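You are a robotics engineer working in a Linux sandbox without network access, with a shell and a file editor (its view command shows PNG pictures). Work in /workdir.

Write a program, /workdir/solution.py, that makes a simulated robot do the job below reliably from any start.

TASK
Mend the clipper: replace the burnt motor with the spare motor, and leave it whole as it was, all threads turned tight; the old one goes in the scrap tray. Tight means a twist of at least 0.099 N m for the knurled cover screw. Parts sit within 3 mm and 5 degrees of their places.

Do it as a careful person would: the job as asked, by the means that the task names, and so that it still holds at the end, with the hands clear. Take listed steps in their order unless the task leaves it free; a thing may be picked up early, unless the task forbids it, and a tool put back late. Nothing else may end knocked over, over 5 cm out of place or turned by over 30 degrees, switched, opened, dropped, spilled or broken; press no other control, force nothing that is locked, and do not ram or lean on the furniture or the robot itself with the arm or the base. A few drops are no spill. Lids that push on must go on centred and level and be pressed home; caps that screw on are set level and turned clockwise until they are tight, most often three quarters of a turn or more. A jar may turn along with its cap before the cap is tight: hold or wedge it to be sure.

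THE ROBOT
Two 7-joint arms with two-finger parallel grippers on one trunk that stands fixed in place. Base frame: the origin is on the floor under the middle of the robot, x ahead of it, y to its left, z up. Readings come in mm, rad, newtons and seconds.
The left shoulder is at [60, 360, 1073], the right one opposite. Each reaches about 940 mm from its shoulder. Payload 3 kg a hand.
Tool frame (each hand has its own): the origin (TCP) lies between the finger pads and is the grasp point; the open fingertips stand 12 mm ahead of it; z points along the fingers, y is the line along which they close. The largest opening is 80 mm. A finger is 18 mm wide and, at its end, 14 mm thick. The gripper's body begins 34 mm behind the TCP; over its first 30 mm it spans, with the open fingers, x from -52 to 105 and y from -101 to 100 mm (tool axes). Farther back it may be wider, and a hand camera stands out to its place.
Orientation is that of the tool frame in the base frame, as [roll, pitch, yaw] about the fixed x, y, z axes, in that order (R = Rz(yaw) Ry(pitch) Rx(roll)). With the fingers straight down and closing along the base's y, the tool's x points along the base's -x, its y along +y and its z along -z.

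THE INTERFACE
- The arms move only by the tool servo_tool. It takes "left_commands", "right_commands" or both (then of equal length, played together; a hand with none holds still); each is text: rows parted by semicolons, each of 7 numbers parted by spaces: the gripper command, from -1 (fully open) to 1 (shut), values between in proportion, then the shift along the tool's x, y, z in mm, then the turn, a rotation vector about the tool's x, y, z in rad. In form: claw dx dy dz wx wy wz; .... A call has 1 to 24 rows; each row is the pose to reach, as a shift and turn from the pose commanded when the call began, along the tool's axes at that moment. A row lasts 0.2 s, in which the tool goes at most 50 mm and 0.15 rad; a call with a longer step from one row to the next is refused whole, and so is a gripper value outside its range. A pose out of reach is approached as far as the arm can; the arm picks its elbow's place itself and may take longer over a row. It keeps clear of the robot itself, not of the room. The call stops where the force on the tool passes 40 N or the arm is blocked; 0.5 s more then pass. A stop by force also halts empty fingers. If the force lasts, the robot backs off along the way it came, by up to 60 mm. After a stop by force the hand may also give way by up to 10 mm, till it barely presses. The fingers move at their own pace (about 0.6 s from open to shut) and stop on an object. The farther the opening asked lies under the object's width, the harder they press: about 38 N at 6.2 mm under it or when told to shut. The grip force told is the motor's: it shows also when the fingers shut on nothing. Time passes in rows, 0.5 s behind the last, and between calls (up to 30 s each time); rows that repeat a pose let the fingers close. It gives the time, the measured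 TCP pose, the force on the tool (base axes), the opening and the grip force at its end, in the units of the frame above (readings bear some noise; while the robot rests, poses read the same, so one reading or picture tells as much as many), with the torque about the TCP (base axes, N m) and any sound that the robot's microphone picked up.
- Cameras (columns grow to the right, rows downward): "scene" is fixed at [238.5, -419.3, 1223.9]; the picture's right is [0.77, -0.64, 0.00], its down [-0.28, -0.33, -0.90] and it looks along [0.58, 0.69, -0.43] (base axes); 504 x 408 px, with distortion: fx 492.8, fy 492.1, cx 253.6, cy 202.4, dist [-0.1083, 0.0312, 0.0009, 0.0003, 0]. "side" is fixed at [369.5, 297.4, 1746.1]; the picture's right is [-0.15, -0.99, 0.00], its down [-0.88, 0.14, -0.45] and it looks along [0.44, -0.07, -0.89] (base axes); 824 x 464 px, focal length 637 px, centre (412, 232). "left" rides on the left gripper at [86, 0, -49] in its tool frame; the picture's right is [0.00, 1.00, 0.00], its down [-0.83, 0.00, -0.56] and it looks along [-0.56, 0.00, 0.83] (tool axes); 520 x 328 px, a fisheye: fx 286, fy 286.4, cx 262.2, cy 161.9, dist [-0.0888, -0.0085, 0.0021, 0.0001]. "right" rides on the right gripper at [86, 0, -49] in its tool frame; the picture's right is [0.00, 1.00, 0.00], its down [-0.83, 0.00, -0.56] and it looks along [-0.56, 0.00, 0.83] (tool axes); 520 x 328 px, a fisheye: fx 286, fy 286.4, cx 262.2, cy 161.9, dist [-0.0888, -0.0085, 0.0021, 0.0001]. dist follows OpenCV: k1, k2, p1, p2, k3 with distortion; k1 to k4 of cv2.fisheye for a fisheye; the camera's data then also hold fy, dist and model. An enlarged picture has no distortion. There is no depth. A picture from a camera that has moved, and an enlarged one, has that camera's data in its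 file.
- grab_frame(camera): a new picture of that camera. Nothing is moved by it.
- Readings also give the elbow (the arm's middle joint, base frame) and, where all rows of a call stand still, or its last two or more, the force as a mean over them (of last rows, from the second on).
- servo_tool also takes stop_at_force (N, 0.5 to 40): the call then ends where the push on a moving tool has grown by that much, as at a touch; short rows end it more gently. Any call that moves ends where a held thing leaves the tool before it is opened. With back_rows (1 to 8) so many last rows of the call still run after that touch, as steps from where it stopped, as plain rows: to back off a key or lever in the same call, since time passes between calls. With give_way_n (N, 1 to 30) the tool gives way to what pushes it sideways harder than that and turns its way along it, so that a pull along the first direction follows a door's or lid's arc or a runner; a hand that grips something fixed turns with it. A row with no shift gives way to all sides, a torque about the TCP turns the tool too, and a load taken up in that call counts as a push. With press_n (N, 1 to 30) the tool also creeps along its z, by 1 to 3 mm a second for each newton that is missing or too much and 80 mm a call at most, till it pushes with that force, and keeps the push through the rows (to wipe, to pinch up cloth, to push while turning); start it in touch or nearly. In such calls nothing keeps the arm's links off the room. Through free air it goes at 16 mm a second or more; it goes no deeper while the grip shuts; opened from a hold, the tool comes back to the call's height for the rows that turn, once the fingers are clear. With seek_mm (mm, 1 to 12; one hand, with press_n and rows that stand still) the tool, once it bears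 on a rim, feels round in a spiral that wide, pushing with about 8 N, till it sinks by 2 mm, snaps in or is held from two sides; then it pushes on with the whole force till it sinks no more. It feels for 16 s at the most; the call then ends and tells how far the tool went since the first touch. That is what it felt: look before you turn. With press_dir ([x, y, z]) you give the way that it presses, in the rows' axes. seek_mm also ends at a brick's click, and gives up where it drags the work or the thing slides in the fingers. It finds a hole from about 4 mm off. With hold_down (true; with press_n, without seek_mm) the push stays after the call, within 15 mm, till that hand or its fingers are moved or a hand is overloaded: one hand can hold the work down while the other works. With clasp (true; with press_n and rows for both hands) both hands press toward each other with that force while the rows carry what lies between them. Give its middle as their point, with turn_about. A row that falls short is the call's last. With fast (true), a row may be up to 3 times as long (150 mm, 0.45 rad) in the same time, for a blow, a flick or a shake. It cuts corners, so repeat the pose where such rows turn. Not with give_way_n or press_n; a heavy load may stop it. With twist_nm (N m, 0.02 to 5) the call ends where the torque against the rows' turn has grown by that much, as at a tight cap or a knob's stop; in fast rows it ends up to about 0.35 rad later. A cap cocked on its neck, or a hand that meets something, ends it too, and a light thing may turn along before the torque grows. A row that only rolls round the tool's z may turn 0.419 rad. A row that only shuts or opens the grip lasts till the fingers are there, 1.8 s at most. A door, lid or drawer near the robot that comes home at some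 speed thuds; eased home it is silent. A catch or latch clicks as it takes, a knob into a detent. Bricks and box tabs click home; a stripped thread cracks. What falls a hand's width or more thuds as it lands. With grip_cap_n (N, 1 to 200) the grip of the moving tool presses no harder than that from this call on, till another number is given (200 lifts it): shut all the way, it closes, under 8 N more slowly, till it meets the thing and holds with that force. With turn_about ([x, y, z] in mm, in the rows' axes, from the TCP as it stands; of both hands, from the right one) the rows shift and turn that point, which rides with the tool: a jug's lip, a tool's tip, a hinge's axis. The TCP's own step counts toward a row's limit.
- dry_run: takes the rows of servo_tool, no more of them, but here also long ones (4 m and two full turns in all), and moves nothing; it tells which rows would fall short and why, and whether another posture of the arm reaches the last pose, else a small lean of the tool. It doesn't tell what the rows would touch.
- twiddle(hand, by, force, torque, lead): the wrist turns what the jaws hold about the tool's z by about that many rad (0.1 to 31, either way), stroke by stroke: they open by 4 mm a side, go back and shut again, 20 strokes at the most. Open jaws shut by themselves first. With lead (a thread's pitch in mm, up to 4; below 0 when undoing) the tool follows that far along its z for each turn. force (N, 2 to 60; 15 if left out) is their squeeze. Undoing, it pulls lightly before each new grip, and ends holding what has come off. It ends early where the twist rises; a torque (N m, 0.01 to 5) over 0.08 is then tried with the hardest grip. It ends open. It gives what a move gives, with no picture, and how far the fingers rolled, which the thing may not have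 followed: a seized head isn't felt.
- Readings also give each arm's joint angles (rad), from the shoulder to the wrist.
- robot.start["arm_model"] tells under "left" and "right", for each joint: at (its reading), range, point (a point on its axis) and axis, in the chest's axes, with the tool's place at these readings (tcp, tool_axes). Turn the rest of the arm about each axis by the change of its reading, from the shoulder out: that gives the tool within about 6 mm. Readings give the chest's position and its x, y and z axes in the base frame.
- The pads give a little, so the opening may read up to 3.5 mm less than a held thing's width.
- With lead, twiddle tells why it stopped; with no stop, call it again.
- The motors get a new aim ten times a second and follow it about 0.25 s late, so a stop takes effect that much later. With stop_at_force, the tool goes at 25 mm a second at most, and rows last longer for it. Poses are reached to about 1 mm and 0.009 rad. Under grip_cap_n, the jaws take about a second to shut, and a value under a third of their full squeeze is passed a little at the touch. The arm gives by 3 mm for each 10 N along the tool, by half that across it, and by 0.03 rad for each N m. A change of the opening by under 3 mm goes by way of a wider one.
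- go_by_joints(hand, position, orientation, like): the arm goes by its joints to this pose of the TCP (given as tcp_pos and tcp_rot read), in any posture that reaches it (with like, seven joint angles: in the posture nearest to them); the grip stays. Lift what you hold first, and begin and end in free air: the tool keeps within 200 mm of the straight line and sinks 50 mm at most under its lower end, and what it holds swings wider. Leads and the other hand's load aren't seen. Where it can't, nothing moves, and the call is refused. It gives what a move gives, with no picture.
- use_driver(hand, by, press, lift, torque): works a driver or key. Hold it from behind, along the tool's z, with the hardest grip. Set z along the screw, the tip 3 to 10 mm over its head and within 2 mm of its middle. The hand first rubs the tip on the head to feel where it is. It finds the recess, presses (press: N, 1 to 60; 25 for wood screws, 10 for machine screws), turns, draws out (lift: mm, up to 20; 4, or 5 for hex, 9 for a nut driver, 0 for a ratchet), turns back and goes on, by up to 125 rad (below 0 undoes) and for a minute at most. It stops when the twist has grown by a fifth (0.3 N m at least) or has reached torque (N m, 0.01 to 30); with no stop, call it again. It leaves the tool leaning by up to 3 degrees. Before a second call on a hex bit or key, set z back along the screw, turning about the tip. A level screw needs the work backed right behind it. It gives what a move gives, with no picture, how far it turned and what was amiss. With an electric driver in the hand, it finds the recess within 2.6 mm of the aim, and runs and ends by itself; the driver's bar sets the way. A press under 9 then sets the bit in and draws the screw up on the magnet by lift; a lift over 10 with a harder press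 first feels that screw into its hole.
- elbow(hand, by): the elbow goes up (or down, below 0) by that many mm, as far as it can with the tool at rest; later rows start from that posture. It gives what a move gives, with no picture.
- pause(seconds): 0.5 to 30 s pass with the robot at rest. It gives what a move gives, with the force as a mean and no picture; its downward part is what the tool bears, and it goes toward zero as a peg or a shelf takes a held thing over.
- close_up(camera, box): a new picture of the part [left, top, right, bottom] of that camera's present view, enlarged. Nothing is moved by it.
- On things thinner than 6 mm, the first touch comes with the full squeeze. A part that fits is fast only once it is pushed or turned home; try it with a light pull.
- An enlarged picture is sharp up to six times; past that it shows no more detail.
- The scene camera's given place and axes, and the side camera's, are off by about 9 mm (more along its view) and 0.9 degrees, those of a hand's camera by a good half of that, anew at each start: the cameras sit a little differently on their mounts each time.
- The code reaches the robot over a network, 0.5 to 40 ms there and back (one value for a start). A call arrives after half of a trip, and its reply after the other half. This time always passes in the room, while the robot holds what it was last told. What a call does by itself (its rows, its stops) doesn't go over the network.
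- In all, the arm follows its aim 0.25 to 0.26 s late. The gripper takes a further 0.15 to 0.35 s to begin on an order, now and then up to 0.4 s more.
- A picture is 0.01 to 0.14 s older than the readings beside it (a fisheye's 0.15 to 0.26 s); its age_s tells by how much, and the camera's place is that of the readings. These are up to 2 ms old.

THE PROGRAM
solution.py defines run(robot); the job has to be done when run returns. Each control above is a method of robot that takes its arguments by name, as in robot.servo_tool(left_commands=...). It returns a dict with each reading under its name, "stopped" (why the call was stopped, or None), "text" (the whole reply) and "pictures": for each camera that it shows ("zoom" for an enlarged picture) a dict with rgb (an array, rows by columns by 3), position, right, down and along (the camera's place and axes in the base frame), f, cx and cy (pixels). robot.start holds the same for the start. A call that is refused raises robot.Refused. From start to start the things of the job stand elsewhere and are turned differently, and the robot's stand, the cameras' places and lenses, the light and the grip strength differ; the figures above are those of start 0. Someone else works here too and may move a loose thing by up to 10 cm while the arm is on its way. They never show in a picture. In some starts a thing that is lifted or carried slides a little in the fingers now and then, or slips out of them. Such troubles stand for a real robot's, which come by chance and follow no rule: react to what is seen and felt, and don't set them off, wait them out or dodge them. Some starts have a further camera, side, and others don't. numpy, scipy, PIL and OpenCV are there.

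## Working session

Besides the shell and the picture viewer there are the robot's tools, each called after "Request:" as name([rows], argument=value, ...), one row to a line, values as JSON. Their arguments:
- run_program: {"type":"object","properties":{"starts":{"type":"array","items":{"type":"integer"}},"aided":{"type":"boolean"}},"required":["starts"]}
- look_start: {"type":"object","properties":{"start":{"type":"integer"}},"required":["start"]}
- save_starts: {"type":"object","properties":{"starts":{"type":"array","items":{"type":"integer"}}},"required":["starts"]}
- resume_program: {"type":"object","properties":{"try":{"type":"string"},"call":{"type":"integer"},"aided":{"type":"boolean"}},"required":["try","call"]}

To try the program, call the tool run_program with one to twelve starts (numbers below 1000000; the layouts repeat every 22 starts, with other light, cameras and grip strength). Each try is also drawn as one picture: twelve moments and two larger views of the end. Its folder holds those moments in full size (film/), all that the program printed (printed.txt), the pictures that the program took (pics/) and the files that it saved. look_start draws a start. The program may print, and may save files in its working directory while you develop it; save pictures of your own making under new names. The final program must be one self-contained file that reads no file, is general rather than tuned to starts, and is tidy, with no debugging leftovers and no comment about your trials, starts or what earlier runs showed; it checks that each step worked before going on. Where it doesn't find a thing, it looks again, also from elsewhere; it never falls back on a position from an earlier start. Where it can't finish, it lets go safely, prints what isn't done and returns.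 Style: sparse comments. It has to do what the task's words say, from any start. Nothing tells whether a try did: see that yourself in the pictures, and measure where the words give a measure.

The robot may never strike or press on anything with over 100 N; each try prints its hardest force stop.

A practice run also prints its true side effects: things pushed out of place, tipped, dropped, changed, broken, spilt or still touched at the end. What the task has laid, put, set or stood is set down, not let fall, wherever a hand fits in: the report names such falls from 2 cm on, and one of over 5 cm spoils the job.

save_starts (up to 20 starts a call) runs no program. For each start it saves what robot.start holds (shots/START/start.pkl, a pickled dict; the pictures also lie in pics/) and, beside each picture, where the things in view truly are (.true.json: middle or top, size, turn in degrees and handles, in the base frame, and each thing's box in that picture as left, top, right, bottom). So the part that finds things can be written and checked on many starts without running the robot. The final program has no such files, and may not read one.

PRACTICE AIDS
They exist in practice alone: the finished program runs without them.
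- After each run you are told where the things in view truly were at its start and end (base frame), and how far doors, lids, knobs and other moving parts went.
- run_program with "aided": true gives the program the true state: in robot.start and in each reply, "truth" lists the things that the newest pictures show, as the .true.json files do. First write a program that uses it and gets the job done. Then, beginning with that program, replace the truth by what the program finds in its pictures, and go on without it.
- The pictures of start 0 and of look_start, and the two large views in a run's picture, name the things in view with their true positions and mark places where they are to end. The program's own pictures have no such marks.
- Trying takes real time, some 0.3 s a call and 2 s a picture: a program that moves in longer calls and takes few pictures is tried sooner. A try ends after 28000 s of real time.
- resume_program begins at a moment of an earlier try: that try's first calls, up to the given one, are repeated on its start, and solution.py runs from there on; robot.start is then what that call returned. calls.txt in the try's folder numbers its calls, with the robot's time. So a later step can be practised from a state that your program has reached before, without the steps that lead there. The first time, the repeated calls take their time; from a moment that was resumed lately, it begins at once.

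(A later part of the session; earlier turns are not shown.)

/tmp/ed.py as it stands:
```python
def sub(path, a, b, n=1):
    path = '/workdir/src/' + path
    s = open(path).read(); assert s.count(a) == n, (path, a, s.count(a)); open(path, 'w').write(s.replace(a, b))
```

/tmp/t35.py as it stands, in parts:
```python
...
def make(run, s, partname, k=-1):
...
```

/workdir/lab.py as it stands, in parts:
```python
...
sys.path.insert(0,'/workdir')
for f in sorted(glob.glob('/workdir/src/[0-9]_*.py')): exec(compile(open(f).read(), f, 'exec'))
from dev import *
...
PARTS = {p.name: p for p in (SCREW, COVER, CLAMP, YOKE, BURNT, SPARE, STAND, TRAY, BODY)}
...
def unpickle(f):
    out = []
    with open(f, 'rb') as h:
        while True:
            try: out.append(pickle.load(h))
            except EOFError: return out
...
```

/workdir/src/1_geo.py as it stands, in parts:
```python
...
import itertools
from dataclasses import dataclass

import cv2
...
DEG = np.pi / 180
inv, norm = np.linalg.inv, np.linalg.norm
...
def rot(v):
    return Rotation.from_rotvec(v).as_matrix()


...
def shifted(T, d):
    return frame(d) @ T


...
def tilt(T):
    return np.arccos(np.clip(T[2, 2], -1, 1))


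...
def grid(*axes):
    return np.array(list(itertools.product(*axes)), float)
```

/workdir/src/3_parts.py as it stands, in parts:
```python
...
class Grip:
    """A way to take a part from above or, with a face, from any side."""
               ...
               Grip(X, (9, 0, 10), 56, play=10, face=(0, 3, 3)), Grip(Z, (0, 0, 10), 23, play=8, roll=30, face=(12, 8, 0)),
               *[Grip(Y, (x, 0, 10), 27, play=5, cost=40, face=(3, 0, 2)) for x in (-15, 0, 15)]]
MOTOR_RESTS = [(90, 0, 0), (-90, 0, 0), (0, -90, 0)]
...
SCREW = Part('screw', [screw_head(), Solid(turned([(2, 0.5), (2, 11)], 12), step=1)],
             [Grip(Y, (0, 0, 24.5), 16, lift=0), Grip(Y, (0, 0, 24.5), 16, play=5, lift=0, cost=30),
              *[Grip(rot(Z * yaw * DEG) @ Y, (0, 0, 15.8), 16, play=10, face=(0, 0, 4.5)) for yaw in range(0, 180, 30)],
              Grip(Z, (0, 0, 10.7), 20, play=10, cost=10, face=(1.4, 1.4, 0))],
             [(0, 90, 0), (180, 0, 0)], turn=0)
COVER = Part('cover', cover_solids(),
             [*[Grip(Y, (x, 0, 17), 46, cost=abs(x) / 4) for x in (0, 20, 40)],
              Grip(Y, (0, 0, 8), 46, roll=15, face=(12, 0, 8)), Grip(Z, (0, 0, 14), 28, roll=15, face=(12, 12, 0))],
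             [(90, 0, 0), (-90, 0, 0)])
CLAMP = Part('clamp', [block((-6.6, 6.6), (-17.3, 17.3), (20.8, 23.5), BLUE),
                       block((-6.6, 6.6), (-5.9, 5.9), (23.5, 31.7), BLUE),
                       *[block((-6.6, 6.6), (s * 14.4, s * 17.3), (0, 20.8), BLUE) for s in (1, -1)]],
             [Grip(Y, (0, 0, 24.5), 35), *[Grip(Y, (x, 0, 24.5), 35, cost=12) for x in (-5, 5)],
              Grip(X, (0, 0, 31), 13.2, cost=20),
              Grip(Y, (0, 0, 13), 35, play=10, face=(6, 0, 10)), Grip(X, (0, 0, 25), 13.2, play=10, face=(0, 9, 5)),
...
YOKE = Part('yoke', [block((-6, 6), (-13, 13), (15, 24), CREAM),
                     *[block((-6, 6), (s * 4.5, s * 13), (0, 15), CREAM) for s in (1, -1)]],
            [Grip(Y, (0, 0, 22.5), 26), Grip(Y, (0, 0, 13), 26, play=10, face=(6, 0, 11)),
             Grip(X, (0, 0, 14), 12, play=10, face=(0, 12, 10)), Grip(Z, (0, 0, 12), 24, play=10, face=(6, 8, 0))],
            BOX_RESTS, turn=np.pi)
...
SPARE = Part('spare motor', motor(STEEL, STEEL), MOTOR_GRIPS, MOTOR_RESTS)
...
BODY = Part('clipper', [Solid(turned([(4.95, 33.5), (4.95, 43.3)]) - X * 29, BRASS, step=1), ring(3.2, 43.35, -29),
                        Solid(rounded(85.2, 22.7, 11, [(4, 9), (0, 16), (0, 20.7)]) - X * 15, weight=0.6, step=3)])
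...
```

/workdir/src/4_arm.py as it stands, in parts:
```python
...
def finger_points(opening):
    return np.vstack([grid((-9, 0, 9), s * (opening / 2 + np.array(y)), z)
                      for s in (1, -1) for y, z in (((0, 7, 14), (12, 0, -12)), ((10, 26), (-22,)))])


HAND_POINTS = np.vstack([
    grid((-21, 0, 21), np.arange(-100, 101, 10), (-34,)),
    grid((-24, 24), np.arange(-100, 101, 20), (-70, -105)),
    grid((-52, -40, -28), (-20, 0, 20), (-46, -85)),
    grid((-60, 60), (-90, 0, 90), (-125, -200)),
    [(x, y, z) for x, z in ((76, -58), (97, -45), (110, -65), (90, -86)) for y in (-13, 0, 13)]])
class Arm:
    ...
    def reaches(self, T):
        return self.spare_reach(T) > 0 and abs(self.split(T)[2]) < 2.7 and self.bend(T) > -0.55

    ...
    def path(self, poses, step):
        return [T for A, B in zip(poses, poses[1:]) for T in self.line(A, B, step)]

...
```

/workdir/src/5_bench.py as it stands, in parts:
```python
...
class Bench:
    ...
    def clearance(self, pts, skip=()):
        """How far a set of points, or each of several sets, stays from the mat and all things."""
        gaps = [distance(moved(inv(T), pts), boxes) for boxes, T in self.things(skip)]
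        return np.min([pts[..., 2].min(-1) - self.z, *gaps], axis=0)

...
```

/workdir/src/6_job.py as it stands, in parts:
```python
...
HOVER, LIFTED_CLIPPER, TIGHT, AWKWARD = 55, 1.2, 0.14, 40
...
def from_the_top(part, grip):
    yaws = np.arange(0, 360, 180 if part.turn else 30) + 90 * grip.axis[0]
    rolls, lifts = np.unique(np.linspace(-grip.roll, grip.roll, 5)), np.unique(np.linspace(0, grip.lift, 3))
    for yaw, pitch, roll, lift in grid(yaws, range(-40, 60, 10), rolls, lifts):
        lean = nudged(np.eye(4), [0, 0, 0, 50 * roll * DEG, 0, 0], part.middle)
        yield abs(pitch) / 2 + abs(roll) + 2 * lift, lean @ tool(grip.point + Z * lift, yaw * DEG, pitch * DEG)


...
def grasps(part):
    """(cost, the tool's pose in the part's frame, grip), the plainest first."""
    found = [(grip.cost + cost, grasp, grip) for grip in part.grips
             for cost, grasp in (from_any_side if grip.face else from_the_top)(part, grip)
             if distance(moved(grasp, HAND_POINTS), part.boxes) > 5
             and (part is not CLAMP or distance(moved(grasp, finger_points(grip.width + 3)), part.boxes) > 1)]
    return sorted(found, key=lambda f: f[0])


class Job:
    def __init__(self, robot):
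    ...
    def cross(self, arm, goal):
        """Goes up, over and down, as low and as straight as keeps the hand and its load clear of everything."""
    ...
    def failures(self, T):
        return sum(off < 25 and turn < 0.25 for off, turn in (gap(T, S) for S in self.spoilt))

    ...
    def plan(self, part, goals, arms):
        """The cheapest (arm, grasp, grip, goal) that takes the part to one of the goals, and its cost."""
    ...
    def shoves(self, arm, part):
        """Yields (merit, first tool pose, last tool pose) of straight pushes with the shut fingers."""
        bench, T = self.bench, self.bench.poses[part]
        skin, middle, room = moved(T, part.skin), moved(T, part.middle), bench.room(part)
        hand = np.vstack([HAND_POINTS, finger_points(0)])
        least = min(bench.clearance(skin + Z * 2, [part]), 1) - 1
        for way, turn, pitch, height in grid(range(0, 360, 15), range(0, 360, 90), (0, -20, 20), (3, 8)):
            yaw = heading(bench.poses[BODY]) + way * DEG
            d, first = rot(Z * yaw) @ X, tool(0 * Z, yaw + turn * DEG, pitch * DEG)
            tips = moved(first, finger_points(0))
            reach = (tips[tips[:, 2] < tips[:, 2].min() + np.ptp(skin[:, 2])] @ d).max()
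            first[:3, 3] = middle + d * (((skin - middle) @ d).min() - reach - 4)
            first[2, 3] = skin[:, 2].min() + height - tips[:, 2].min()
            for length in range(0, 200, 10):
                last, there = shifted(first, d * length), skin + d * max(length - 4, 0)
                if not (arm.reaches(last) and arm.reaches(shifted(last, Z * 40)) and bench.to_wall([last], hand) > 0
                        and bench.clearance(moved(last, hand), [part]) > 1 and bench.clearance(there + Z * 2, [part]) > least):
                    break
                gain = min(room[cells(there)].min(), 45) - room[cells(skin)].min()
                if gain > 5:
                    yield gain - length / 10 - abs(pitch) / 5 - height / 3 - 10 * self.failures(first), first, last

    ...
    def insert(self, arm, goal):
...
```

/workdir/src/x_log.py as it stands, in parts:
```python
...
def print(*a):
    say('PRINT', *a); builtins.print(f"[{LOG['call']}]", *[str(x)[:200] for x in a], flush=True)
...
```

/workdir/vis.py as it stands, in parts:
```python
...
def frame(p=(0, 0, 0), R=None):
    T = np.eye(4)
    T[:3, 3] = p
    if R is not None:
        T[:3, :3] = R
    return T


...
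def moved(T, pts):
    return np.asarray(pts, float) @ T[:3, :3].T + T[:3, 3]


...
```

```bash
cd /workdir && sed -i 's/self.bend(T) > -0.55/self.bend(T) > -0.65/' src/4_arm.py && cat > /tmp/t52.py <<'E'
from lab import *
sys.path.insert(0,'/tmp')
import t35
for s, name in ((92,'clamp'),(96,'screw'),(101,'screw'),(103,'screw'),(90,'screw')):
    job = t35.make(34, s, name); b = job.bench; part = PARTS[name]; T = b.poses[part]; B = b.poses[BODY]
    print(s, name, moved(inv(B)@T, part.middle).round(), 'tilt', round(tilt(T)/DEG), 'axis in body', (inv(B)@T)[:3,2].round(2), 'wall', b.wall, 'body', B[:3,3].round(), 'card', [moved(inv(B)@C, [[0, box[0][1], 0],[0, box[1][1], 0]]).round() for (box,), C in b.card])
    why = dict(lean=0, mat=0, reach=0, fingers=0, hand=0, ok=0); best=[]
    for cost, grasp, grip in grasps(part):
        P = T @ grasp; arm = job.left
        if P[2,2] > -0.45: why['lean'] += 1; continue
        if moved(P, finger_points(grip.width))[:, 2].min() < b.z + 1.8: why['mat'] += 1; continue
        way = P, shifted(P, Z * 40), P @ frame(-Z * HOVER)
        if not all(map(arm.reaches, way)): why['reach'] += 1; continue
        f = b.clearance(moved(P, finger_points(grip.width + grip.play)), [part]); h = b.clearance(moved(P, HAND_POINTS), [part])
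        why['fingers' if f < 0 else 'hand' if h < 0 else 'ok'] += 1
        best.append((round(min(f,h),1), round(f,1), round(h,1), round(np.degrees(np.arccos(-P[2,2]))), grip.axis.round(1)))
    print('  ', why, sorted(best, key=lambda f: -f[0])[:3])
E
./py /tmp/t52.py; for s in 90 92 96 101 103; do echo == $s; tail -12 runs/034_start$s/log.txt | cut -c1-200; done
```

```text
92 clamp [-65.  59.   7.] tilt 90 axis in body [ 0.91 -0.42  0.  ] wall 940.1296135731433 body [691. 105. 742.] card [array([[ -79.,   58.,    0.],
       [-511.,   49.,    0.]])]
   {'lean': 2203, 'mat': 391, 'reach': 2, 'fingers': 80, 'hand': 0, 'ok': 0} [(np.float64(-1.3), np.float64(-1.3), np.float64(0.9), 20, array([0., 1., 0.])), (np.float64(-1.3), np.float64(-1.3), np.float64(2.3), 20, array([0., 1., 0.])), (np.float64(-1.9), np.float64(-1.9), np.float64(1.3), 30, array([0., 1., 0.]))]
96 screw [-105.   42.   10.] tilt 180 axis in body [-0. -0. -1.] wall 1039.9771679594828 body [790. 105. 742.] card [array([[ -26.,   51.,    0.],
       [-455.,   56.,    0.]])]
   {'lean': 5004, 'mat': 2052, 'reach': 118, 'fingers': 146, 'hand': 0, 'ok': 0} [(np.float64(-2.7), np.float64(-2.7), np.float64(-2.1), 10, array([-0.5,  0.9,  0. ])), (np.float64(-3.0), np.float64(-2.2), np.float64(-3.0), 10, array([-0.5,  0.9,  0. ])), (np.float64(-3.7), np.float64(-3.7), np.float64(-2.1), 10, array([-0.9,  0.5,  0. ]))]
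101 screw [-121.   46.   10.] tilt 180 axis in body [-0.  0. -1.] wall 940.006969625906 body [690.  55. 742.] card [array([[-126.,   32.,    0.],
       [-562.,   40.,    0.]])]
   {'lean': 5004, 'mat': 2052, 'reach': 54, 'fingers': 206, 'hand': 4, 'ok': 0} [(np.float64(-7.3), np.float64(-6.3), np.float64(-7.3), 10, array([-0.9,  0.5,  0. ])), (np.float64(-7.4), np.float64(-2.8), np.float64(-7.4), 20, array([-0.5,  0.9,  0. ])), (np.float64(-8.6), np.float64(-8.6), np.float64(-1.7), 20, array([-0.9,  0.5,  0. ]))]
103 screw [-112.    6.   10.] tilt 0 axis in body [0. 0. 1.] wall 989.9460734001193 body [740. 105. 742.] card [array([[ -99.,   53.,    0.],
       [-532.,   54.,    0.]])]
== 90
[ 605 1386]    see identify screw 0.42 at [ 628.67 -167.51  753.86] yaw -80.4 tilt 90.0 true [749.0, 238.0, 750.0] 116.0 tilt 90 (2.0s) pic 605
[ 605 1386]    spots [ 654.98 -173.28  770.31] [ 621.98 -167.28  770.31] [ 597.98 -182.28  755.31] true [749.0, 238.0, 750.0] 116.0 tilt 90 [602, 605]
[ 612 1402]    see identify screw 0.27 at [ 634.95 -182.07  749.86] yaw 103.2 tilt 90.0 true [749.0, 238.0, 750.0] 116.0 tilt 90 (5.4s) pic 612
[ 612 1402]    see tumbled screw 0.26 at [ 639.73 -170.19  755.39] yaw 101.6 tilt 91.1 true [749.0, 238.0, 750.0] 116.0 tilt 90 (6.6s) pic 612
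[ 612 1402] FOUND [274.9  -60.5   16.29] [ 627.98 -170.28  758.31] 72 112 true [749.0, 238.0, 750.0] 116.0 tilt 90
[ 612 1402] PRINT screw: it slipped from the fingers
[ 612 1402] plan screw none (0.4s)
[ 612 1402] plan screw none (1.7s)
[ 612 1402] shove screw
[ 612 1402] PRINT set the screw in: no way to carry the screw was found
[ 613 1428] PRINT Not done: set the screw in; tighten the screw; see that the burnt motor is in the scrap tray
[ 613 1428] end
== 92
[ 388  681]    holds w 34.2 grip 40.7 at [591.4 174.9 766.7]
[ 390  685] DROP clamp [ 0.91 -1.   47.  ]
[ 393  689] hunt clamp
[ 402  704]    see identify clamp 0.82 at [749.77 170.74 748.86] yaw -114.9 tilt 90.0 true [749.0, 171.0, 749.0] -101.0 tilt 90 (9.4s) pic 402
[ 402  704] FOUND [-65.49  59.29   6.6 ] [749.77 170.74 748.86] -115 90 true [749.0, 171.0, 749.0] -101.0 tilt 90
[ 402  704] PRINT clamp: it slipped from the fingers
[ 402  704] plan clamp none (0.5s)
[ 402  704] plan clamp none (0.6s)
[ 402  704] shove clamp
[ 402  704] PRINT fit the spare motor, the yoke and the clamp: no way to carry the clamp was found
[ 403  722] PRINT Not done: fit the spare motor, the yoke and the clamp; put on the cover; set the screw in; tighten the screw; see that the burnt motor is in the scrap tray
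[ 403  722] end
== 96
[ 165  350]    see identify screw 0.54 at [831.42 209.54 752.08] yaw 50.3 tilt 180.0 true [834.0, 210.0, 754.0] 76.0 tilt 138 (4.6s) pic 165
[ 165  350]    spots [831.37 209.98 752.08] [813.37 209.98 779.08] [849.37 182.98 767.08] true [834.0, 210.0, 754.0] 76.0 tilt 138 [162, 165]
[ 172  369]    see identify screw 0.51 at [831.31 209.67 752.08] yaw -132.1 tilt 180.0 true [834.0, 210.0, 754.0] 76.0 tilt 138 (9.0s) pic 172
[ 172  369]    see tumbled screw 0.61 at [832.61 208.87 746.99] yaw 152.1 tilt 31.8 true [834.0, 210.0, 754.0] 76.0 tilt 138 (11.5s) pic 172
[ 172  369] FOUND [-104.58   41.91   10.2 ] [831.31 209.67 752.08] -132 180 true [834.0, 210.0, 754.0] 76.0 tilt 138
[ 172  369] PRINT screw: it slipped from the fingers
[ 172  369] plan screw none (3.1s)
[ 172  369] plan screw none (1.5s)
[ 172  369] shove screw
[ 172  369] PRINT put the screw in its stand: no way to carry the screw was found
[ 173  402] PRINT Not done: put the screw in its stand; take off the cover; look into the clipper; take out the clamp; take out the yoke; put the burnt motor in the scrap tray; fit the spare motor, th
[ 173  402] end
== 101
[ 151  273]    see identify screw 0.55 at [737.68 175.84 752.38] yaw 72.9 tilt 180.0 true [740.0, 176.0, 748.0] -126.0 tilt 59 (4.7s) pic 151
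[ 151  273]    spots [736.64 174.53 749.88] [730.64 186.53 776.88] [703.64 162.53 764.88] true [740.0, 176.0, 748.0] -126.0 tilt 59 [148, 151]
[ 158  292]    see identify screw 0.43 at [736.27 176.08 752.38] yaw 92.2 tilt 180.0 true [740.0, 176.0, 748.0] -126.0 tilt 59 (8.8s) pic 158
[ 158  292]    see tumbled screw 0.69 at [739.54 176.17 748.9 ] yaw -172.9 tilt 58.9 true [740.0, 176.0, 748.0] -126.0 tilt 59 (10.3s) pic 158
[ 158  292] FOUND [-121.46   48.88    6.72] [739.54 176.17 748.9 ] -173 59 true [740.0, 176.0, 748.0] -126.0 tilt 59
[ 158  292] PRINT screw: it slipped from the fingers
[ 158  292] plan screw none (2.7s)
[ 158  292] plan screw none (1.1s)
[ 158  292] shove screw
[ 158  292] PRINT put the screw in its stand: no way to carry the screw was found
[ 159  325] PRINT Not done: put the screw in its stand; take off the cover; look into the clipper; take out the clamp; take out the yoke; put the burnt motor in the scrap tray; fit the spare motor, th
[ 159  325] end
== 103
[ 225  558]    see identify screw 0.57 at [745.83 213.61 752.27] yaw 0.6 tilt 0.0 true [746.0, 217.0, 760.0] 79.0 tilt 0 (4.4s) pic 225
[ 225  558]    spots [745.4  219.44 773.07] [727.4  219.44 797.07] [763.4  225.44 746.07] true [746.0, 217.0, 760.0] 79.0 tilt 0 [222, 225]
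[ 232  576]    see identify screw 0.38 at [746.36 216.37 752.27] yaw 0.3 tilt 0.0 true [746.0, 217.0, 760.0] 79.0 tilt 0 (8.1s) pic 232
[ 232  576]    see tumbled screw 0.85 at [746.13 216.6  761.  ] yaw 67.4 tilt 0.7 true [746.0, 217.0, 760.0] 79.0 tilt 0 (9.2s) pic 232
[ 232  576] FOUND [-111.93    5.7    18.93] [746.13 216.6  761.  ] 67 1 true [746.0, 217.0, 760.0] 79.0 tilt 0
[ 232  576] PRINT screw: it slipped from the fingers
[ 232  576] plan screw none (8.5s)
[ 232  576] plan screw none (7.6s)
[ 232  576] shove screw
[ 232  576] PRINT put the screw in its stand: no way to carry the screw was found
[ 233  609] PRINT Not done: put the screw in its stand; take off the cover; look into the clipper; take out the clamp; take out the yoke; put the burnt motor in the scrap tray; fit the spare motor, th
[ 233  609] end/tmp/t52.py:16: RuntimeWarning: invalid value encountered in arccos
  best.append((round(min(f,h),1), round(f,1), round(h,1), round(np.degrees(np.arccos(-P[2,2]))), grip.axis.round(1)))
Traceback (most recent call last):
  File "/tmp/t52.py", line 16, in <module>
    best.append((round(min(f,h),1), round(f,1), round(h,1), round(np.degrees(np.arccos(-P[2,2]))), grip.axis.round(1)))
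                                                            ~~~~~^^^^^^^^^^^^^^^^^^^^^^^^^^^^^^^^
ValueError: cannot convert float NaN to integer
```

```bash
cd /workdir && cat > /tmp/e1.py <<'E'
import sys; sys.path.insert(0,'/tmp')
from ed import sub
sub('1_geo.py', 'from dataclasses import dataclass\n', 'from dataclasses import dataclass, replace\n')
sub('3_parts.py', '''             [Grip(Y, (0, 0, 24.5), 16, lift=0), Grip(Y, (0, 0, 24.5), 16, play=5, lift=0, cost=30),
              *[Grip(rot(Z * yaw * DEG) @ Y, (0, 0, 15.8), 16, play=10, face=(0, 0, 4.5)) for yaw in range(0, 180, 30)],''',
'''             [Grip(Y, (0, 0, 24.5), 16, lift=0),
              *[Grip(rot(Z * yaw * DEG) @ Y, (0, 0, 15.8), 16, play=10, face=(0, 0, 4.5)) for yaw in range(0, 180, 15)],''')
sub('3_parts.py', "*[Grip(Y, (x, 0, 10), 27, play=5, cost=40, face=(3, 0, 2)) for x in (-15, 0, 15)]]", "*[Grip(Y, (x, 0, 10), 27, play=10, cost=20, face=(3, 0, 2)) for x in (-15, 15)]]")
sub('6_job.py', "yaws = np.arange(0, 360, 180 if part.turn else 30)", "yaws = np.arange(0, 360, 180 if part.turn else 15)")
sub('6_job.py', '''    return sorted(found, key=lambda f: f[0])


class Job''', '''    narrow = [(cost + 30, grasp, replace(grip, play=5)) for cost, grasp, grip in found]
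    return sorted(found + narrow, key=lambda f: f[0])


class Job''')
sub('6_job.py', '''        for way, turn, pitch, height in grid(range(0, 360, 15), range(0, 360, 90), (0, -20, 20), (3, 8)):''',
'''        for way, turn, pitch, height, aside in grid(range(0, 360, 15), range(0, 360, 90), (0, -20, 20), (3, 8), (0, -7, 7)):''')
sub('6_job.py', '''            first[:3, 3] = middle + d * (((skin - middle) @ d).min() - reach - 4)''',
'''            first[:3, 3] = middle + d * (((skin - middle) @ d).min() - reach - 4) + np.cross(Z, d) * aside''')
sub('6_job.py', '''gain - length / 10 - abs(pitch) / 5 - height / 3 - 10 * self.failures(first), first, last''',
'''gain - length / 10 - abs(pitch) / 5 - height / 3 - abs(aside) - 10 * self.failures(first), first, last''')
E
python3 /tmp/e1.py
cat > /tmp/t53.py <<'E'
from lab import *
sys.path.insert(0,'/tmp')
import t35
print({p.name: len(grasps(p)) for p in (SCREW, CLAMP, YOKE, SPARE, COVER)})
for s, name, kk in ((92,'clamp','identify'),(96,'screw','identify'),(101,'screw','tumbled'),(103,'screw','tumbled')):
    job = t35.make(34, s, name); b = job.bench; part = PARTS[name]; B = b.poses[BODY]
    b.poses[part] = T = [m for m in unpickle(f'runs/034_start{s}/matches.pkl') if m['part'] == name and m['who'] == kk][-1]['T']
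    t=time.time()
    print(s, name, moved(inv(B)@T, part.middle).round(), 'tilt', round(tilt(T)/DEG))
    for place in (job.seat, job.between):
        r, c = job.plan(part, place(part), [job.left]); print('  ', place.__name__, c, r and (r[1][:3, 3], r[2].width, r[2].play, tilt(r[3]) / DEG), round(time.time()-t))
    m, first, last = max(job.shoves(job.left, part), key=lambda f: f[0], default=(0, None, None))
    print('   shove', m, first is not None and ((inv(B)@first)[:3,3].round(), (inv(B)@last)[:3,3].round()), round(time.time()-t))
E
./py /tmp/t53.py
```

```text
{'screw': 26976, 'clamp': 5352, 'yoke': 7480, 'spare motor': 29592, 'cover': 7044}
92 clamp [-65.  59.   7.] tilt 90
   seat inf None 0
   between inf None 1
   shove -7.666666666666666 (array([-104.,   42.,   22.]), array([80., 91., 22.])) 4
96 screw [-105.   42.   10.] tilt 180
   seat inf None 2
   between inf None 4
   shove 0 False 5
101 screw [-121.   49.    7.] tilt 59
   seat inf None 1
   between inf None 2
   shove 0 False 3
103 screw [-112.    6.   19.] tilt 1
   seat inf None 7
   between inf None 13
   shove 25.333333333333336 (array([-119.,   29.,   29.]), array([-119.,  -71.,   29.])) 14
```

```bash
cd /workdir && sed -i "s#glob.glob('/workdir/src/\[0-9\]_\*.py')#glob.glob(__import__('os').environ.get('SRC', '/workdir/src') + '/[0-9]_*.py')#" lab.py && head -4 lab.py && cat py && rm -rf /tmp/src_new && cp -r src /tmp/src_new && mkdir -p /tmp/mc && 
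(for p in screw clamp yoke "spare motor"; do SRC=/workdir/old/src_ctx7 OMP_NUM_THREADS=1 ./py /tmp/t39.py "$p" 40 5 > "/tmp/mc/old_${p// /_}.txt" 2>&1; done > /dev/null 2>&1 &) ;
(for p in screw clamp yoke "spare motor"; do SRC=/tmp/src_new OMP_NUM_THREADS=1 ./py /tmp/t39.py "$p" 40 5 > "/tmp/mc/new_${p// /_}.txt" 2>&1; done > /dev/null 2>&1 &) ; sleep 240; wc -l /tmp/mc/*; grep -c STUCK /tmp/mc/*; grep -c shove /tmp/mc/*
```

```text
import pickle, glob, sys, time
sys.path.insert(0,'/workdir')
for f in sorted(glob.glob(__import__('os').environ.get('SRC', '/workdir/src') + '/[0-9]_*.py')): exec(compile(open(f).read(), f, 'exec'))
from dev import *
#!/bin/sh
cd /workdir; rm -f v/a.png; PYTHONPATH=/workdir:$PYTHONPATH exec python3 "$@"
   31 /tmp/mc/new_clamp.txt
   40 /tmp/mc/new_screw.txt
   40 /tmp/mc/old_clamp.txt
   40 /tmp/mc/old_screw.txt
   20 /tmp/mc/old_spare_motor.txt
   40 /tmp/mc/old_yoke.txt
  211 total
/tmp/mc/new_clamp.txt:1
/tmp/mc/new_screw.txt:6
/tmp/mc/old_clamp.txt:3
/tmp/mc/old_screw.txt:7
/tmp/mc/old_spare_motor.txt:0
/tmp/mc/old_yoke.txt:2
/tmp/mc/new_clamp.txt:4
/tmp/mc/new_screw.txt:4
/tmp/mc/old_clamp.txt:7
/tmp/mc/old_screw.txt:3
/tmp/mc/old_spare_motor.txt:0
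/tmp/mc/old_yoke.txt:2
```

```bash
cd /workdir && ./build.sh src/[0-9]_*.py src/x_log.py && cat build.sh && timeout 550 python3 mock.py 8 2>&1 | tail -5; grep -c STUCK /tmp/mc/*; wc -l /tmp/mc/*
```

```text
#!/bin/sh
cd /workdir; cat "$@" > solution.py; python3 -m py_compile solution.py
cover        13 left z17 lean 0: [695. 285. 759.] yaw -90 reach 152 hand 24 -> [790.  80. 780.] yaw -90 reach 14 hand 11 
screw        1 left z24 lean 0: [800. 280. 772.] yaw -31 reach 51 hand 13 -> [790. 134. 808.] yaw -60 reach 35 hand 11 1.5s
arc -50 50
The clipper is mended.
calls 272 time 458
/tmp/mc/new_clamp.txt:2
/tmp/mc/new_screw.txt:6
/tmp/mc/new_yoke.txt:0
/tmp/mc/old_clamp.txt:3
/tmp/mc/old_screw.txt:7
/tmp/mc/old_spare_motor.txt:0
/tmp/mc/old_yoke.txt:2
   40 /tmp/mc/new_clamp.txt
   40 /tmp/mc/new_screw.txt
    2 /tmp/mc/new_yoke.txt
   40 /tmp/mc/old_clamp.txt
   40 /tmp/mc/old_screw.txt
   32 /tmp/mc/old_spare_motor.txt
   40 /tmp/mc/old_yoke.txt
  234 total
```

Request:
run_program(starts=[110,111,112,113,114,115,122,123,124,125,126,127], aided=false)

```text
start 110: the program ran to its end; ended at 855 s after 518 calls; force stops 0; side effects: none; picture: runs/035_start110/film.png
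truly, at the start (base frame, mm): spare motor middle [762.0, -89.0, 752.0], turned 55.0 degrees; clipper cover middle [790.0, 220.0, 778.0], turned -90.0 degrees; knurled cover screw middle [790.0, 234.0, 790.0], turned -90.0 degrees; scrap tray top [876.0, 8.0, 746.0], turned 37.0 degrees; scrap tray middle [876.0, 8.0, 753.0], turned 37.0 degrees
truly, at the end (base frame, mm): spare motor middle [791.0, 195.0, 764.0], turned -89.0 degrees; drive yoke middle [791.0, 171.0, 766.0], turned -90.0 degrees; clipper cover middle [790.0, 219.0, 778.0], turned -90.0 degrees; motor clamp middle [790.0, 204.0, 770.0], turned -89.0 degrees; knurled cover screw middle [790.0, 233.0, 790.0], turned -24.0 degrees; burnt motor middle [865.0, 0.0, 756.0], turned -22.0 degrees; scrap tray top [876.0, 8.0, 746.0], turned 38.0 degrees
[230] burnt motor: it slipped from the fingers
[518] The clipper is mended.

start 111: the program ran to its end; ended at 737 s after 435 calls; force stops 0; side effects: none; picture: runs/035_start111/film.png
truly, at the start (base frame, mm): spare motor middle [702.0, -48.0, 752.0], turned -44.0 degrees; clipper cover middle [790.0, 170.0, 778.0], turned -90.0 degrees; knurled cover screw middle [790.0, 184.0, 790.0], turned -90.0 degrees; scrap tray top [750.0, -175.0, 746.0], turned -90.0 degrees; scrap tray middle [750.0, -175.0, 753.0], turned -90.0 degrees
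truly, at the end (base frame, mm): spare motor middle [790.0, 146.0, 764.0], turned -89.0 degrees; clipper cover middle [790.0, 170.0, 778.0], turned -90.0 degrees; knurled cover screw middle [790.0, 184.0, 790.0], turned -10.0 degrees; burnt motor middle [751.0, -176.0, 756.0], turned -105.0 degrees; scrap tray top [750.0, -175.0, 746.0], turned -90.0 degrees
[435] The clipper is mended.

start 112: the program ran to its end; ended at 793 s after 498 calls; force stops 0; side effects: none; picture: runs/035_start112/film.png
truly, at the start (base frame, mm): spare motor middle [754.0, -106.0, 752.0], turned 39.0 degrees; clipper cover middle [690.0, 120.0, 778.0], turned -90.0 degrees; knurled cover screw middle [690.0, 134.0, 790.0], turned -90.0 degrees; scrap tray top [637.0, -168.0, 746.0], turned 33.0 degrees; scrap tray middle [637.0, -168.0, 753.0], turned 33.0 degrees; hair clipper body middle [690.0, 105.0, 768.0], turned -90.0 degrees; insulating tape middle [870.0, -420.0, 749.0], turned -90.0 degrees; leaflet middle [821.0, 452.0, 875.0], turned -91.0 degrees
truly, at the end (base frame, mm): spare motor middle [690.0, 96.0, 764.0], turned -88.0 degrees; clipper cover middle [690.0, 120.0, 778.0], turned -90.0 degrees; knurled cover screw middle [690.0, 134.0, 790.0], turned -10.0 degrees; burnt motor middle [638.0, -169.0, 756.0], turned -87.0 degrees; scrap tray top [637.0, -168.0, 746.0], turned 33.0 degrees; leaflet middle [821.0, 452.0, 875.0], turned -91.0 degrees; scrap tray middle [637.0, -168.0, 753.0], turned 33.0 degrees
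[498] The clipper is mended.

start 113: the program ran to its end; ended at 851 s after 459 calls; force stops 0; side effects: none; picture: runs/035_start113/film.png
truly, at the start (base frame, mm): spare motor middle [770.0, -101.0, 752.0], turned 162.0 degrees; clipper cover middle [740.0, 70.0, 778.0], turned -90.0 degrees; knurled cover screw middle [740.0, 84.0, 790.0], turned -90.0 degrees; scrap tray top [787.0, -212.0, 746.0], turned -173.0 degrees; scrap tray middle [787.0, -212.0, 753.0], turned -173.0 degrees; leaflet middle [884.0, 420.0, 875.0], turned -88.0 degrees; hair clipper body middle [740.0, 55.0, 768.0], turned -90.0 degrees
truly, at the end (base frame, mm): spare motor middle [741.0, 44.0, 764.0], turned -90.0 degrees; drive yoke middle [741.0, 20.0, 766.0], turned -90.0 degrees; clipper cover middle [740.0, 68.0, 778.0], turned -90.0 degrees; motor clamp middle [740.0, 53.0, 770.0], turned -90.0 degrees; knurled cover screw middle [740.0, 82.0, 790.0], turned -27.0 degrees; burnt motor middle [786.0, -212.0, 756.0], turned -127.0 degrees; scrap tray top [787.0, -212.0, 746.0], turned -173.0 degrees
[236] burnt motor: it was not where it had been
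[459] The clipper is mended.

start 114: the program ran to its end; ended at 737 s after 471 calls; force stops 0; side effects: none; picture: runs/035_start114/film.png
truly, at the start (base frame, mm): spare motor middle [782.0, 45.0, 752.0], turned 5.0 degrees; clipper cover middle [690.0, 120.0, 778.0], turned -90.0 degrees; knurled cover screw middle [690.0, 134.0, 790.0], turned -90.0 degrees; scrap tray top [644.0, -102.0, 746.0], turned -26.0 degrees; hair clipper body middle [690.0, 105.0, 768.0], turned -90.0 degrees; scrap tray middle [644.0, -102.0, 753.0], turned -26.0 degrees; leaflet middle [839.0, 401.0, 875.0], turned -89.0 degrees
truly, at the end (base frame, mm): spare motor middle [690.0, 95.0, 764.0], turned -89.0 degrees; clipper cover middle [690.0, 119.0, 778.0], turned -90.0 degrees; knurled cover screw middle [690.0, 133.0, 790.0], turned 56.0 degrees; burnt motor middle [644.0, -102.0, 756.0], turned -86.0 degrees; scrap tray top [644.0, -102.0, 746.0], turned -26.0 degrees; leaflet middle [839.0, 401.0, 875.0], turned -89.0 degrees
[471] The clipper is mended.

start 115: the program ran to its end; ended at 833 s after 500 calls; force stops 0; side effects: none; picture: runs/035_start115/film.png
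truly, at the start (base frame, mm): spare motor middle [805.0, 10.0, 752.0], turned 121.0 degrees; clipper cover middle [690.0, 120.0, 778.0], turned -90.0 degrees; knurled cover screw middle [690.0, 134.0, 790.0], turned -90.0 degrees; scrap tray top [602.0, -99.0, 746.0], turned -173.0 degrees; scrap tray middle [602.0, -99.0, 753.0], turned -173.0 degrees; leaflet middle [846.0, 457.0, 875.0], turned -90.0 degrees; hair clipper body middle [690.0, 105.0, 768.0], turned -90.0 degrees
truly, at the end (base frame, mm): spare motor middle [690.0, 96.0, 764.0], turned -89.0 degrees; drive yoke middle [691.0, 72.0, 766.0], turned -90.0 degrees; clipper cover middle [690.0, 120.0, 778.0], turned -90.0 degrees; motor clamp middle [690.0, 105.0, 770.0], turned -90.0 degrees; knurled cover screw middle [690.0, 134.0, 790.0], turned -6.0 degrees; burnt motor middle [604.0, -100.0, 756.0], turned -83.0 degrees; scrap tray top [602.0, -99.0, 746.0], turned -173.0 degrees
[262] spare motor: it was not where it had been
[500] The clipper is mended.

start 122: the program ran to its end; ended at 726 s after 426 calls; force stops 0; side effects: none; picture: runs/035_start122/film.png
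truly, at the start (base frame, mm): spare motor middle [801.0, -19.0, 752.0], turned -58.0 degrees; clipper cover middle [790.0, 220.0, 778.0], turned -90.0 degrees; knurled cover screw middle [790.0, 234.0, 790.0], turned -90.0 degrees; scrap tray top [702.0, -9.0, 746.0], turned 95.0 degrees; scrap tray middle [702.0, -9.0, 753.0], turned 95.0 degrees; hair clipper body middle [790.0, 205.0, 768.0], turned -90.0 degrees; insulating tape middle [970.0, -320.0, 749.0], turned -90.0 degrees
truly, at the end (base frame, mm): spare motor middle [790.0, 194.0, 764.0], turned -89.0 degrees; clipper cover middle [790.0, 218.0, 778.0], turned -90.0 degrees; knurled cover screw middle [790.0, 232.0, 790.0], turned 35.0 degrees; burnt motor middle [702.0, -8.0, 756.0], turned -70.0 degrees; scrap tray top [702.0, -9.0, 746.0], turned 95.0 degrees
[426] The clipper is mended.

start 123: the program ran to its end; ended at 824 s after 500 calls; force stops 0; side effects: none; picture: runs/035_start123/film.png
truly, at the start (base frame, mm): spare motor middle [731.0, -176.0, 752.0], turned 165.0 degrees; clipper cover middle [690.0, 70.0, 778.0], turned -90.0 degrees; knurled cover screw middle [690.0, 84.0, 790.0], turned -90.0 degrees; scrap tray top [650.0, -275.0, 746.0], turned -90.0 degrees; scrap tray middle [650.0, -275.0, 753.0], turned -90.0 degrees; leaflet middle [823.0, 393.0, 875.0], turned -91.0 degrees; hair clipper body middle [690.0, 55.0, 768.0], turned -90.0 degrees; insulating tape middle [870.0, -470.0, 749.0], turned -90.0 degrees
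truly, at the end (base frame, mm): spare motor middle [690.0, 46.0, 764.0], turned -90.0 degrees; drive yoke middle [690.0, 22.0, 766.0], turned -89.0 degrees; clipper cover middle [690.0, 70.0, 778.0], turned -90.0 degrees; motor clamp middle [690.0, 55.0, 770.0], turned -90.0 degrees; knurled cover screw middle [690.0, 84.0, 790.0], turned -42.0 degrees; burnt motor middle [650.0, -274.0, 756.0], turned -136.0 degrees; scrap tray top [650.0, -275.0, 746.0], turned -90.0 degrees; scrap tray middle [650.0, -275.0, 753.0], turned -90.0 degrees; leaflet middle [823.0, 393.0, 875.0], turned -91.0 degrees
[331] yoke: it slipped from the fingers
[500] The clipper is mended.

start 124: the program ran to its end; ended at 794 s after 516 calls; force stops 0; side effects: none; picture: runs/035_start124/film.png
truly, at the start (base frame, mm): spare motor middle [790.0, -56.0, 752.0], turned -118.0 degrees; clipper cover middle [690.0, 120.0, 778.0], turned -90.0 degrees; knurled cover screw middle [690.0, 134.0, 790.0], turned -90.0 degrees; scrap tray top [650.0, -225.0, 746.0], turned -90.0 degrees; scrap tray middle [650.0, -225.0, 753.0], turned -90.0 degrees; leaflet middle [811.0, 446.0, 875.0], turned -89.0 degrees; hair clipper body middle [690.0, 105.0, 768.0], turned -90.0 degrees
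truly, at the end (base frame, mm): spare motor middle [691.0, 94.0, 764.0], turned -89.0 degrees; clipper cover middle [690.0, 118.0, 778.0], turned -90.0 degrees; knurled cover screw middle [690.0, 132.0, 790.0], turned -23.0 degrees; burnt motor middle [652.0, -211.0, 756.0], turned -44.0 degrees; scrap tray top [650.0, -225.0, 746.0], turned -90.0 degrees; scrap tray middle [650.0, -225.0, 753.0], turned -90.0 degrees; leaflet middle [811.0, 446.0, 875.0], turned -89.0 degrees
[516] The clipper is mended.

start 125: the program ran to its end; ended at 792 s after 526 calls; force stops 0; side effects: none; picture: runs/035_start125/film.png
truly, at the start (base frame, mm): spare motor middle [830.0, 25.0, 752.0], turned -84.0 degrees; clipper cover middle [740.0, 120.0, 778.0], turned -90.0 degrees; knurled cover screw middle [740.0, 134.0, 790.0], turned -90.0 degrees; scrap tray top [743.0, -120.0, 746.0], turned -117.0 degrees; scrap tray middle [743.0, -120.0, 753.0], turned -117.0 degrees; leaflet middle [889.0, 420.0, 875.0], turned -90.0 degrees; hair clipper body middle [740.0, 105.0, 768.0], turned -90.0 degrees
truly, at the end (base frame, mm): spare motor middle [740.0, 95.0, 764.0], turned -89.0 degrees; clipper cover middle [740.0, 119.0, 778.0], turned -90.0 degrees; knurled cover screw middle [740.0, 133.0, 790.0], turned -23.0 degrees; burnt motor middle [742.0, -121.0, 756.0], turned -57.0 degrees; scrap tray top [743.0, -120.0, 746.0], turned -117.0 degrees
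[526] The clipper is mended.

start 126: the program ran to its end; ended at 707 s after 427 calls; force stops 0; side effects: none; picture: runs/035_start126/film.png
truly, at the start (base frame, mm): spare motor middle [693.0, 62.0, 752.0], turned -6.0 degrees; clipper cover middle [590.0, 120.0, 778.0], turned -90.0 degrees; knurled cover screw middle [590.0, 134.0, 790.0], turned -90.0 degrees; scrap tray top [550.0, -225.0, 746.0], turned -90.0 degrees; scrap tray middle [550.0, -225.0, 753.0], turned -90.0 degrees; leaflet middle [739.0, 420.0, 875.0], turned -90.0 degrees; hair clipper body middle [590.0, 105.0, 768.0], turned -90.0 degrees
truly, at the end (base frame, mm): spare motor middle [590.0, 94.0, 764.0], turned -89.0 degrees; clipper cover middle [590.0, 118.0, 778.0], turned -90.0 degrees; knurled cover screw middle [590.0, 133.0, 790.0], turned -39.0 degrees; burnt motor middle [549.0, -225.0, 756.0], turned -90.0 degrees; scrap tray top [550.0, -225.0, 746.0], turned -90.0 degrees; leaflet middle [739.0, 420.0, 875.0], turned -90.0 degrees; scrap tray middle [550.0, -225.0, 753.0], turned -90.0 degrees; insulating tape middle [770.0, -420.0, 749.0], turned -90.0 degrees
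[427] The clipper is mended.

start 127: the program ran to its end; ended at 767 s after 474 calls; force stops 0; side effects: none; picture: runs/035_start127/film.png
truly, at the start (base frame, mm): spare motor middle [730.0, 33.0, 752.0], turned 174.0 degrees; clipper cover middle [840.0, 220.0, 778.0], turned -90.0 degrees; knurled cover screw middle [840.0, 234.0, 790.0], turned -90.0 degrees; scrap tray top [854.0, -3.0, 746.0], turned -162.0 degrees; scrap tray middle [854.0, -3.0, 753.0], turned -162.0 degrees
truly, at the end (base frame, mm): spare motor middle [840.0, 195.0, 764.0], turned -89.0 degrees; clipper cover middle [840.0, 219.0, 778.0], turned -90.0 degrees; knurled cover screw middle [840.0, 233.0, 790.0], turned -9.0 degrees; burnt motor middle [841.0, -6.0, 756.0], turned -27.0 degrees; scrap tray top [854.0, -3.0, 746.0], turned -162.0 degrees
[474] The clipper is mended.
```

```bash
cd /workdir && cp solution.py old/solution_035.py && python3 -c "
from PIL import Image
im=Image.open('runs/035_start123/film.png'); print(im.size); im.thumbnail((1300,1300)); im.save('v/a.png')"; for s in 110 113 123; do echo == $s; grep -n "PRINT" runs/035_start$s/log.txt; done; ./lg 035 113 215 245 190; ./lg 035 123 318 345 190
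```

```text
(1280, 1000)
== 110
70:[ 230  396] PRINT burnt motor: it slipped from the fingers
171:[ 518  855] PRINT The clipper is mended.
== 113
75:[ 236  440] PRINT burnt motor: it was not where it had been
158:[ 459  851] PRINT The clipper is mended.
== 123
108:[ 331  538] PRINT yoke: it slipped from the fingers
161:[ 500  824] PRINT The clipper is mended.
[216 374] see recheck burnt motor 0.83 at [634.99 -5.12 752.15] yaw -90.0 tilt 0.0 pic 216
[216 374] plan burnt motor 11: right grasp [0. 0. 15.] lean 0 yaw 52 goal [791.96 -204.51 746.15] -128 spare 45 hand 31
[216 374] pick right burnt motor
[220 406] see recheck burnt motor 0.09 at [659.42 22.14 752.15] yaw -98.5 tilt 0.0 pic 220
[220 406] hunt burnt motor
[227 420] see identify burnt motor 0.07 at [656.26 13.02 752.15] yaw 78.2 tilt 0.0 pic 227
[227 420] spots [224, 227]
[236 440] see identify burnt motor 0.79 at [664.85 60.62 752.15] yaw -97.9 tilt 0.0 pic 236
[236 440] PRINT burnt motor: it was not where it had been
[236 440] plan burnt motor 20: right grasp [0. 0. 17.] lean 10 yaw 52 goal [791.96 -204.51 746.15] -128 spare 69 hand 26
[236 440] pick right burnt motor
[240 479] see recheck burnt motor 0.78 at [665.08 60.72 752.15] yaw -97.9 tilt 0.0 pic 240
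[244 485] holds w 25.7 grip 50.9 at [665.6 70.5 759.4]
[245 486] put burnt motor tray tcp [792.43 -203.91 763.4]
[319 520] holds w 25.3 grip 39.3 at [665.1 295.4 765.1]
[320 522] put yoke seat tcp [690.31 22.45 777.1]
[321 524] ! left [672.9 219.2 844.8] w 0.1 the held thing left the tool; the commanded pose is now the measured one 
[322 526] hunt yoke
[331 538] see identify yoke 0.86 at [666.03 292.58 753.93] yaw 149.0 tilt 0.0 pic 331
[331 538] PRINT yoke: it slipped from the fingers
[331 538] plan yoke 1: left grasp [0. 0. 22.5] lean 0 yaw -90 goal [690.3 22.36 753.93] -90 spare 81 hand 36
[331 538] pick left yoke
[334 548] see recheck yoke 0.91 at [665.79 292.96 753.93] yaw -31.2 tilt 0.0 pic 334
[340 555] holds w 25.4 grip 38.9 at [665.6 292.8 765.2]
[341 556] put yoke seat tcp [690.31 22.44 777.2]
[344 562] see check_grasp yoke 0.79 at [690.16 21.88 795.33] yaw -90.1 tilt 0.4 pic 344
```

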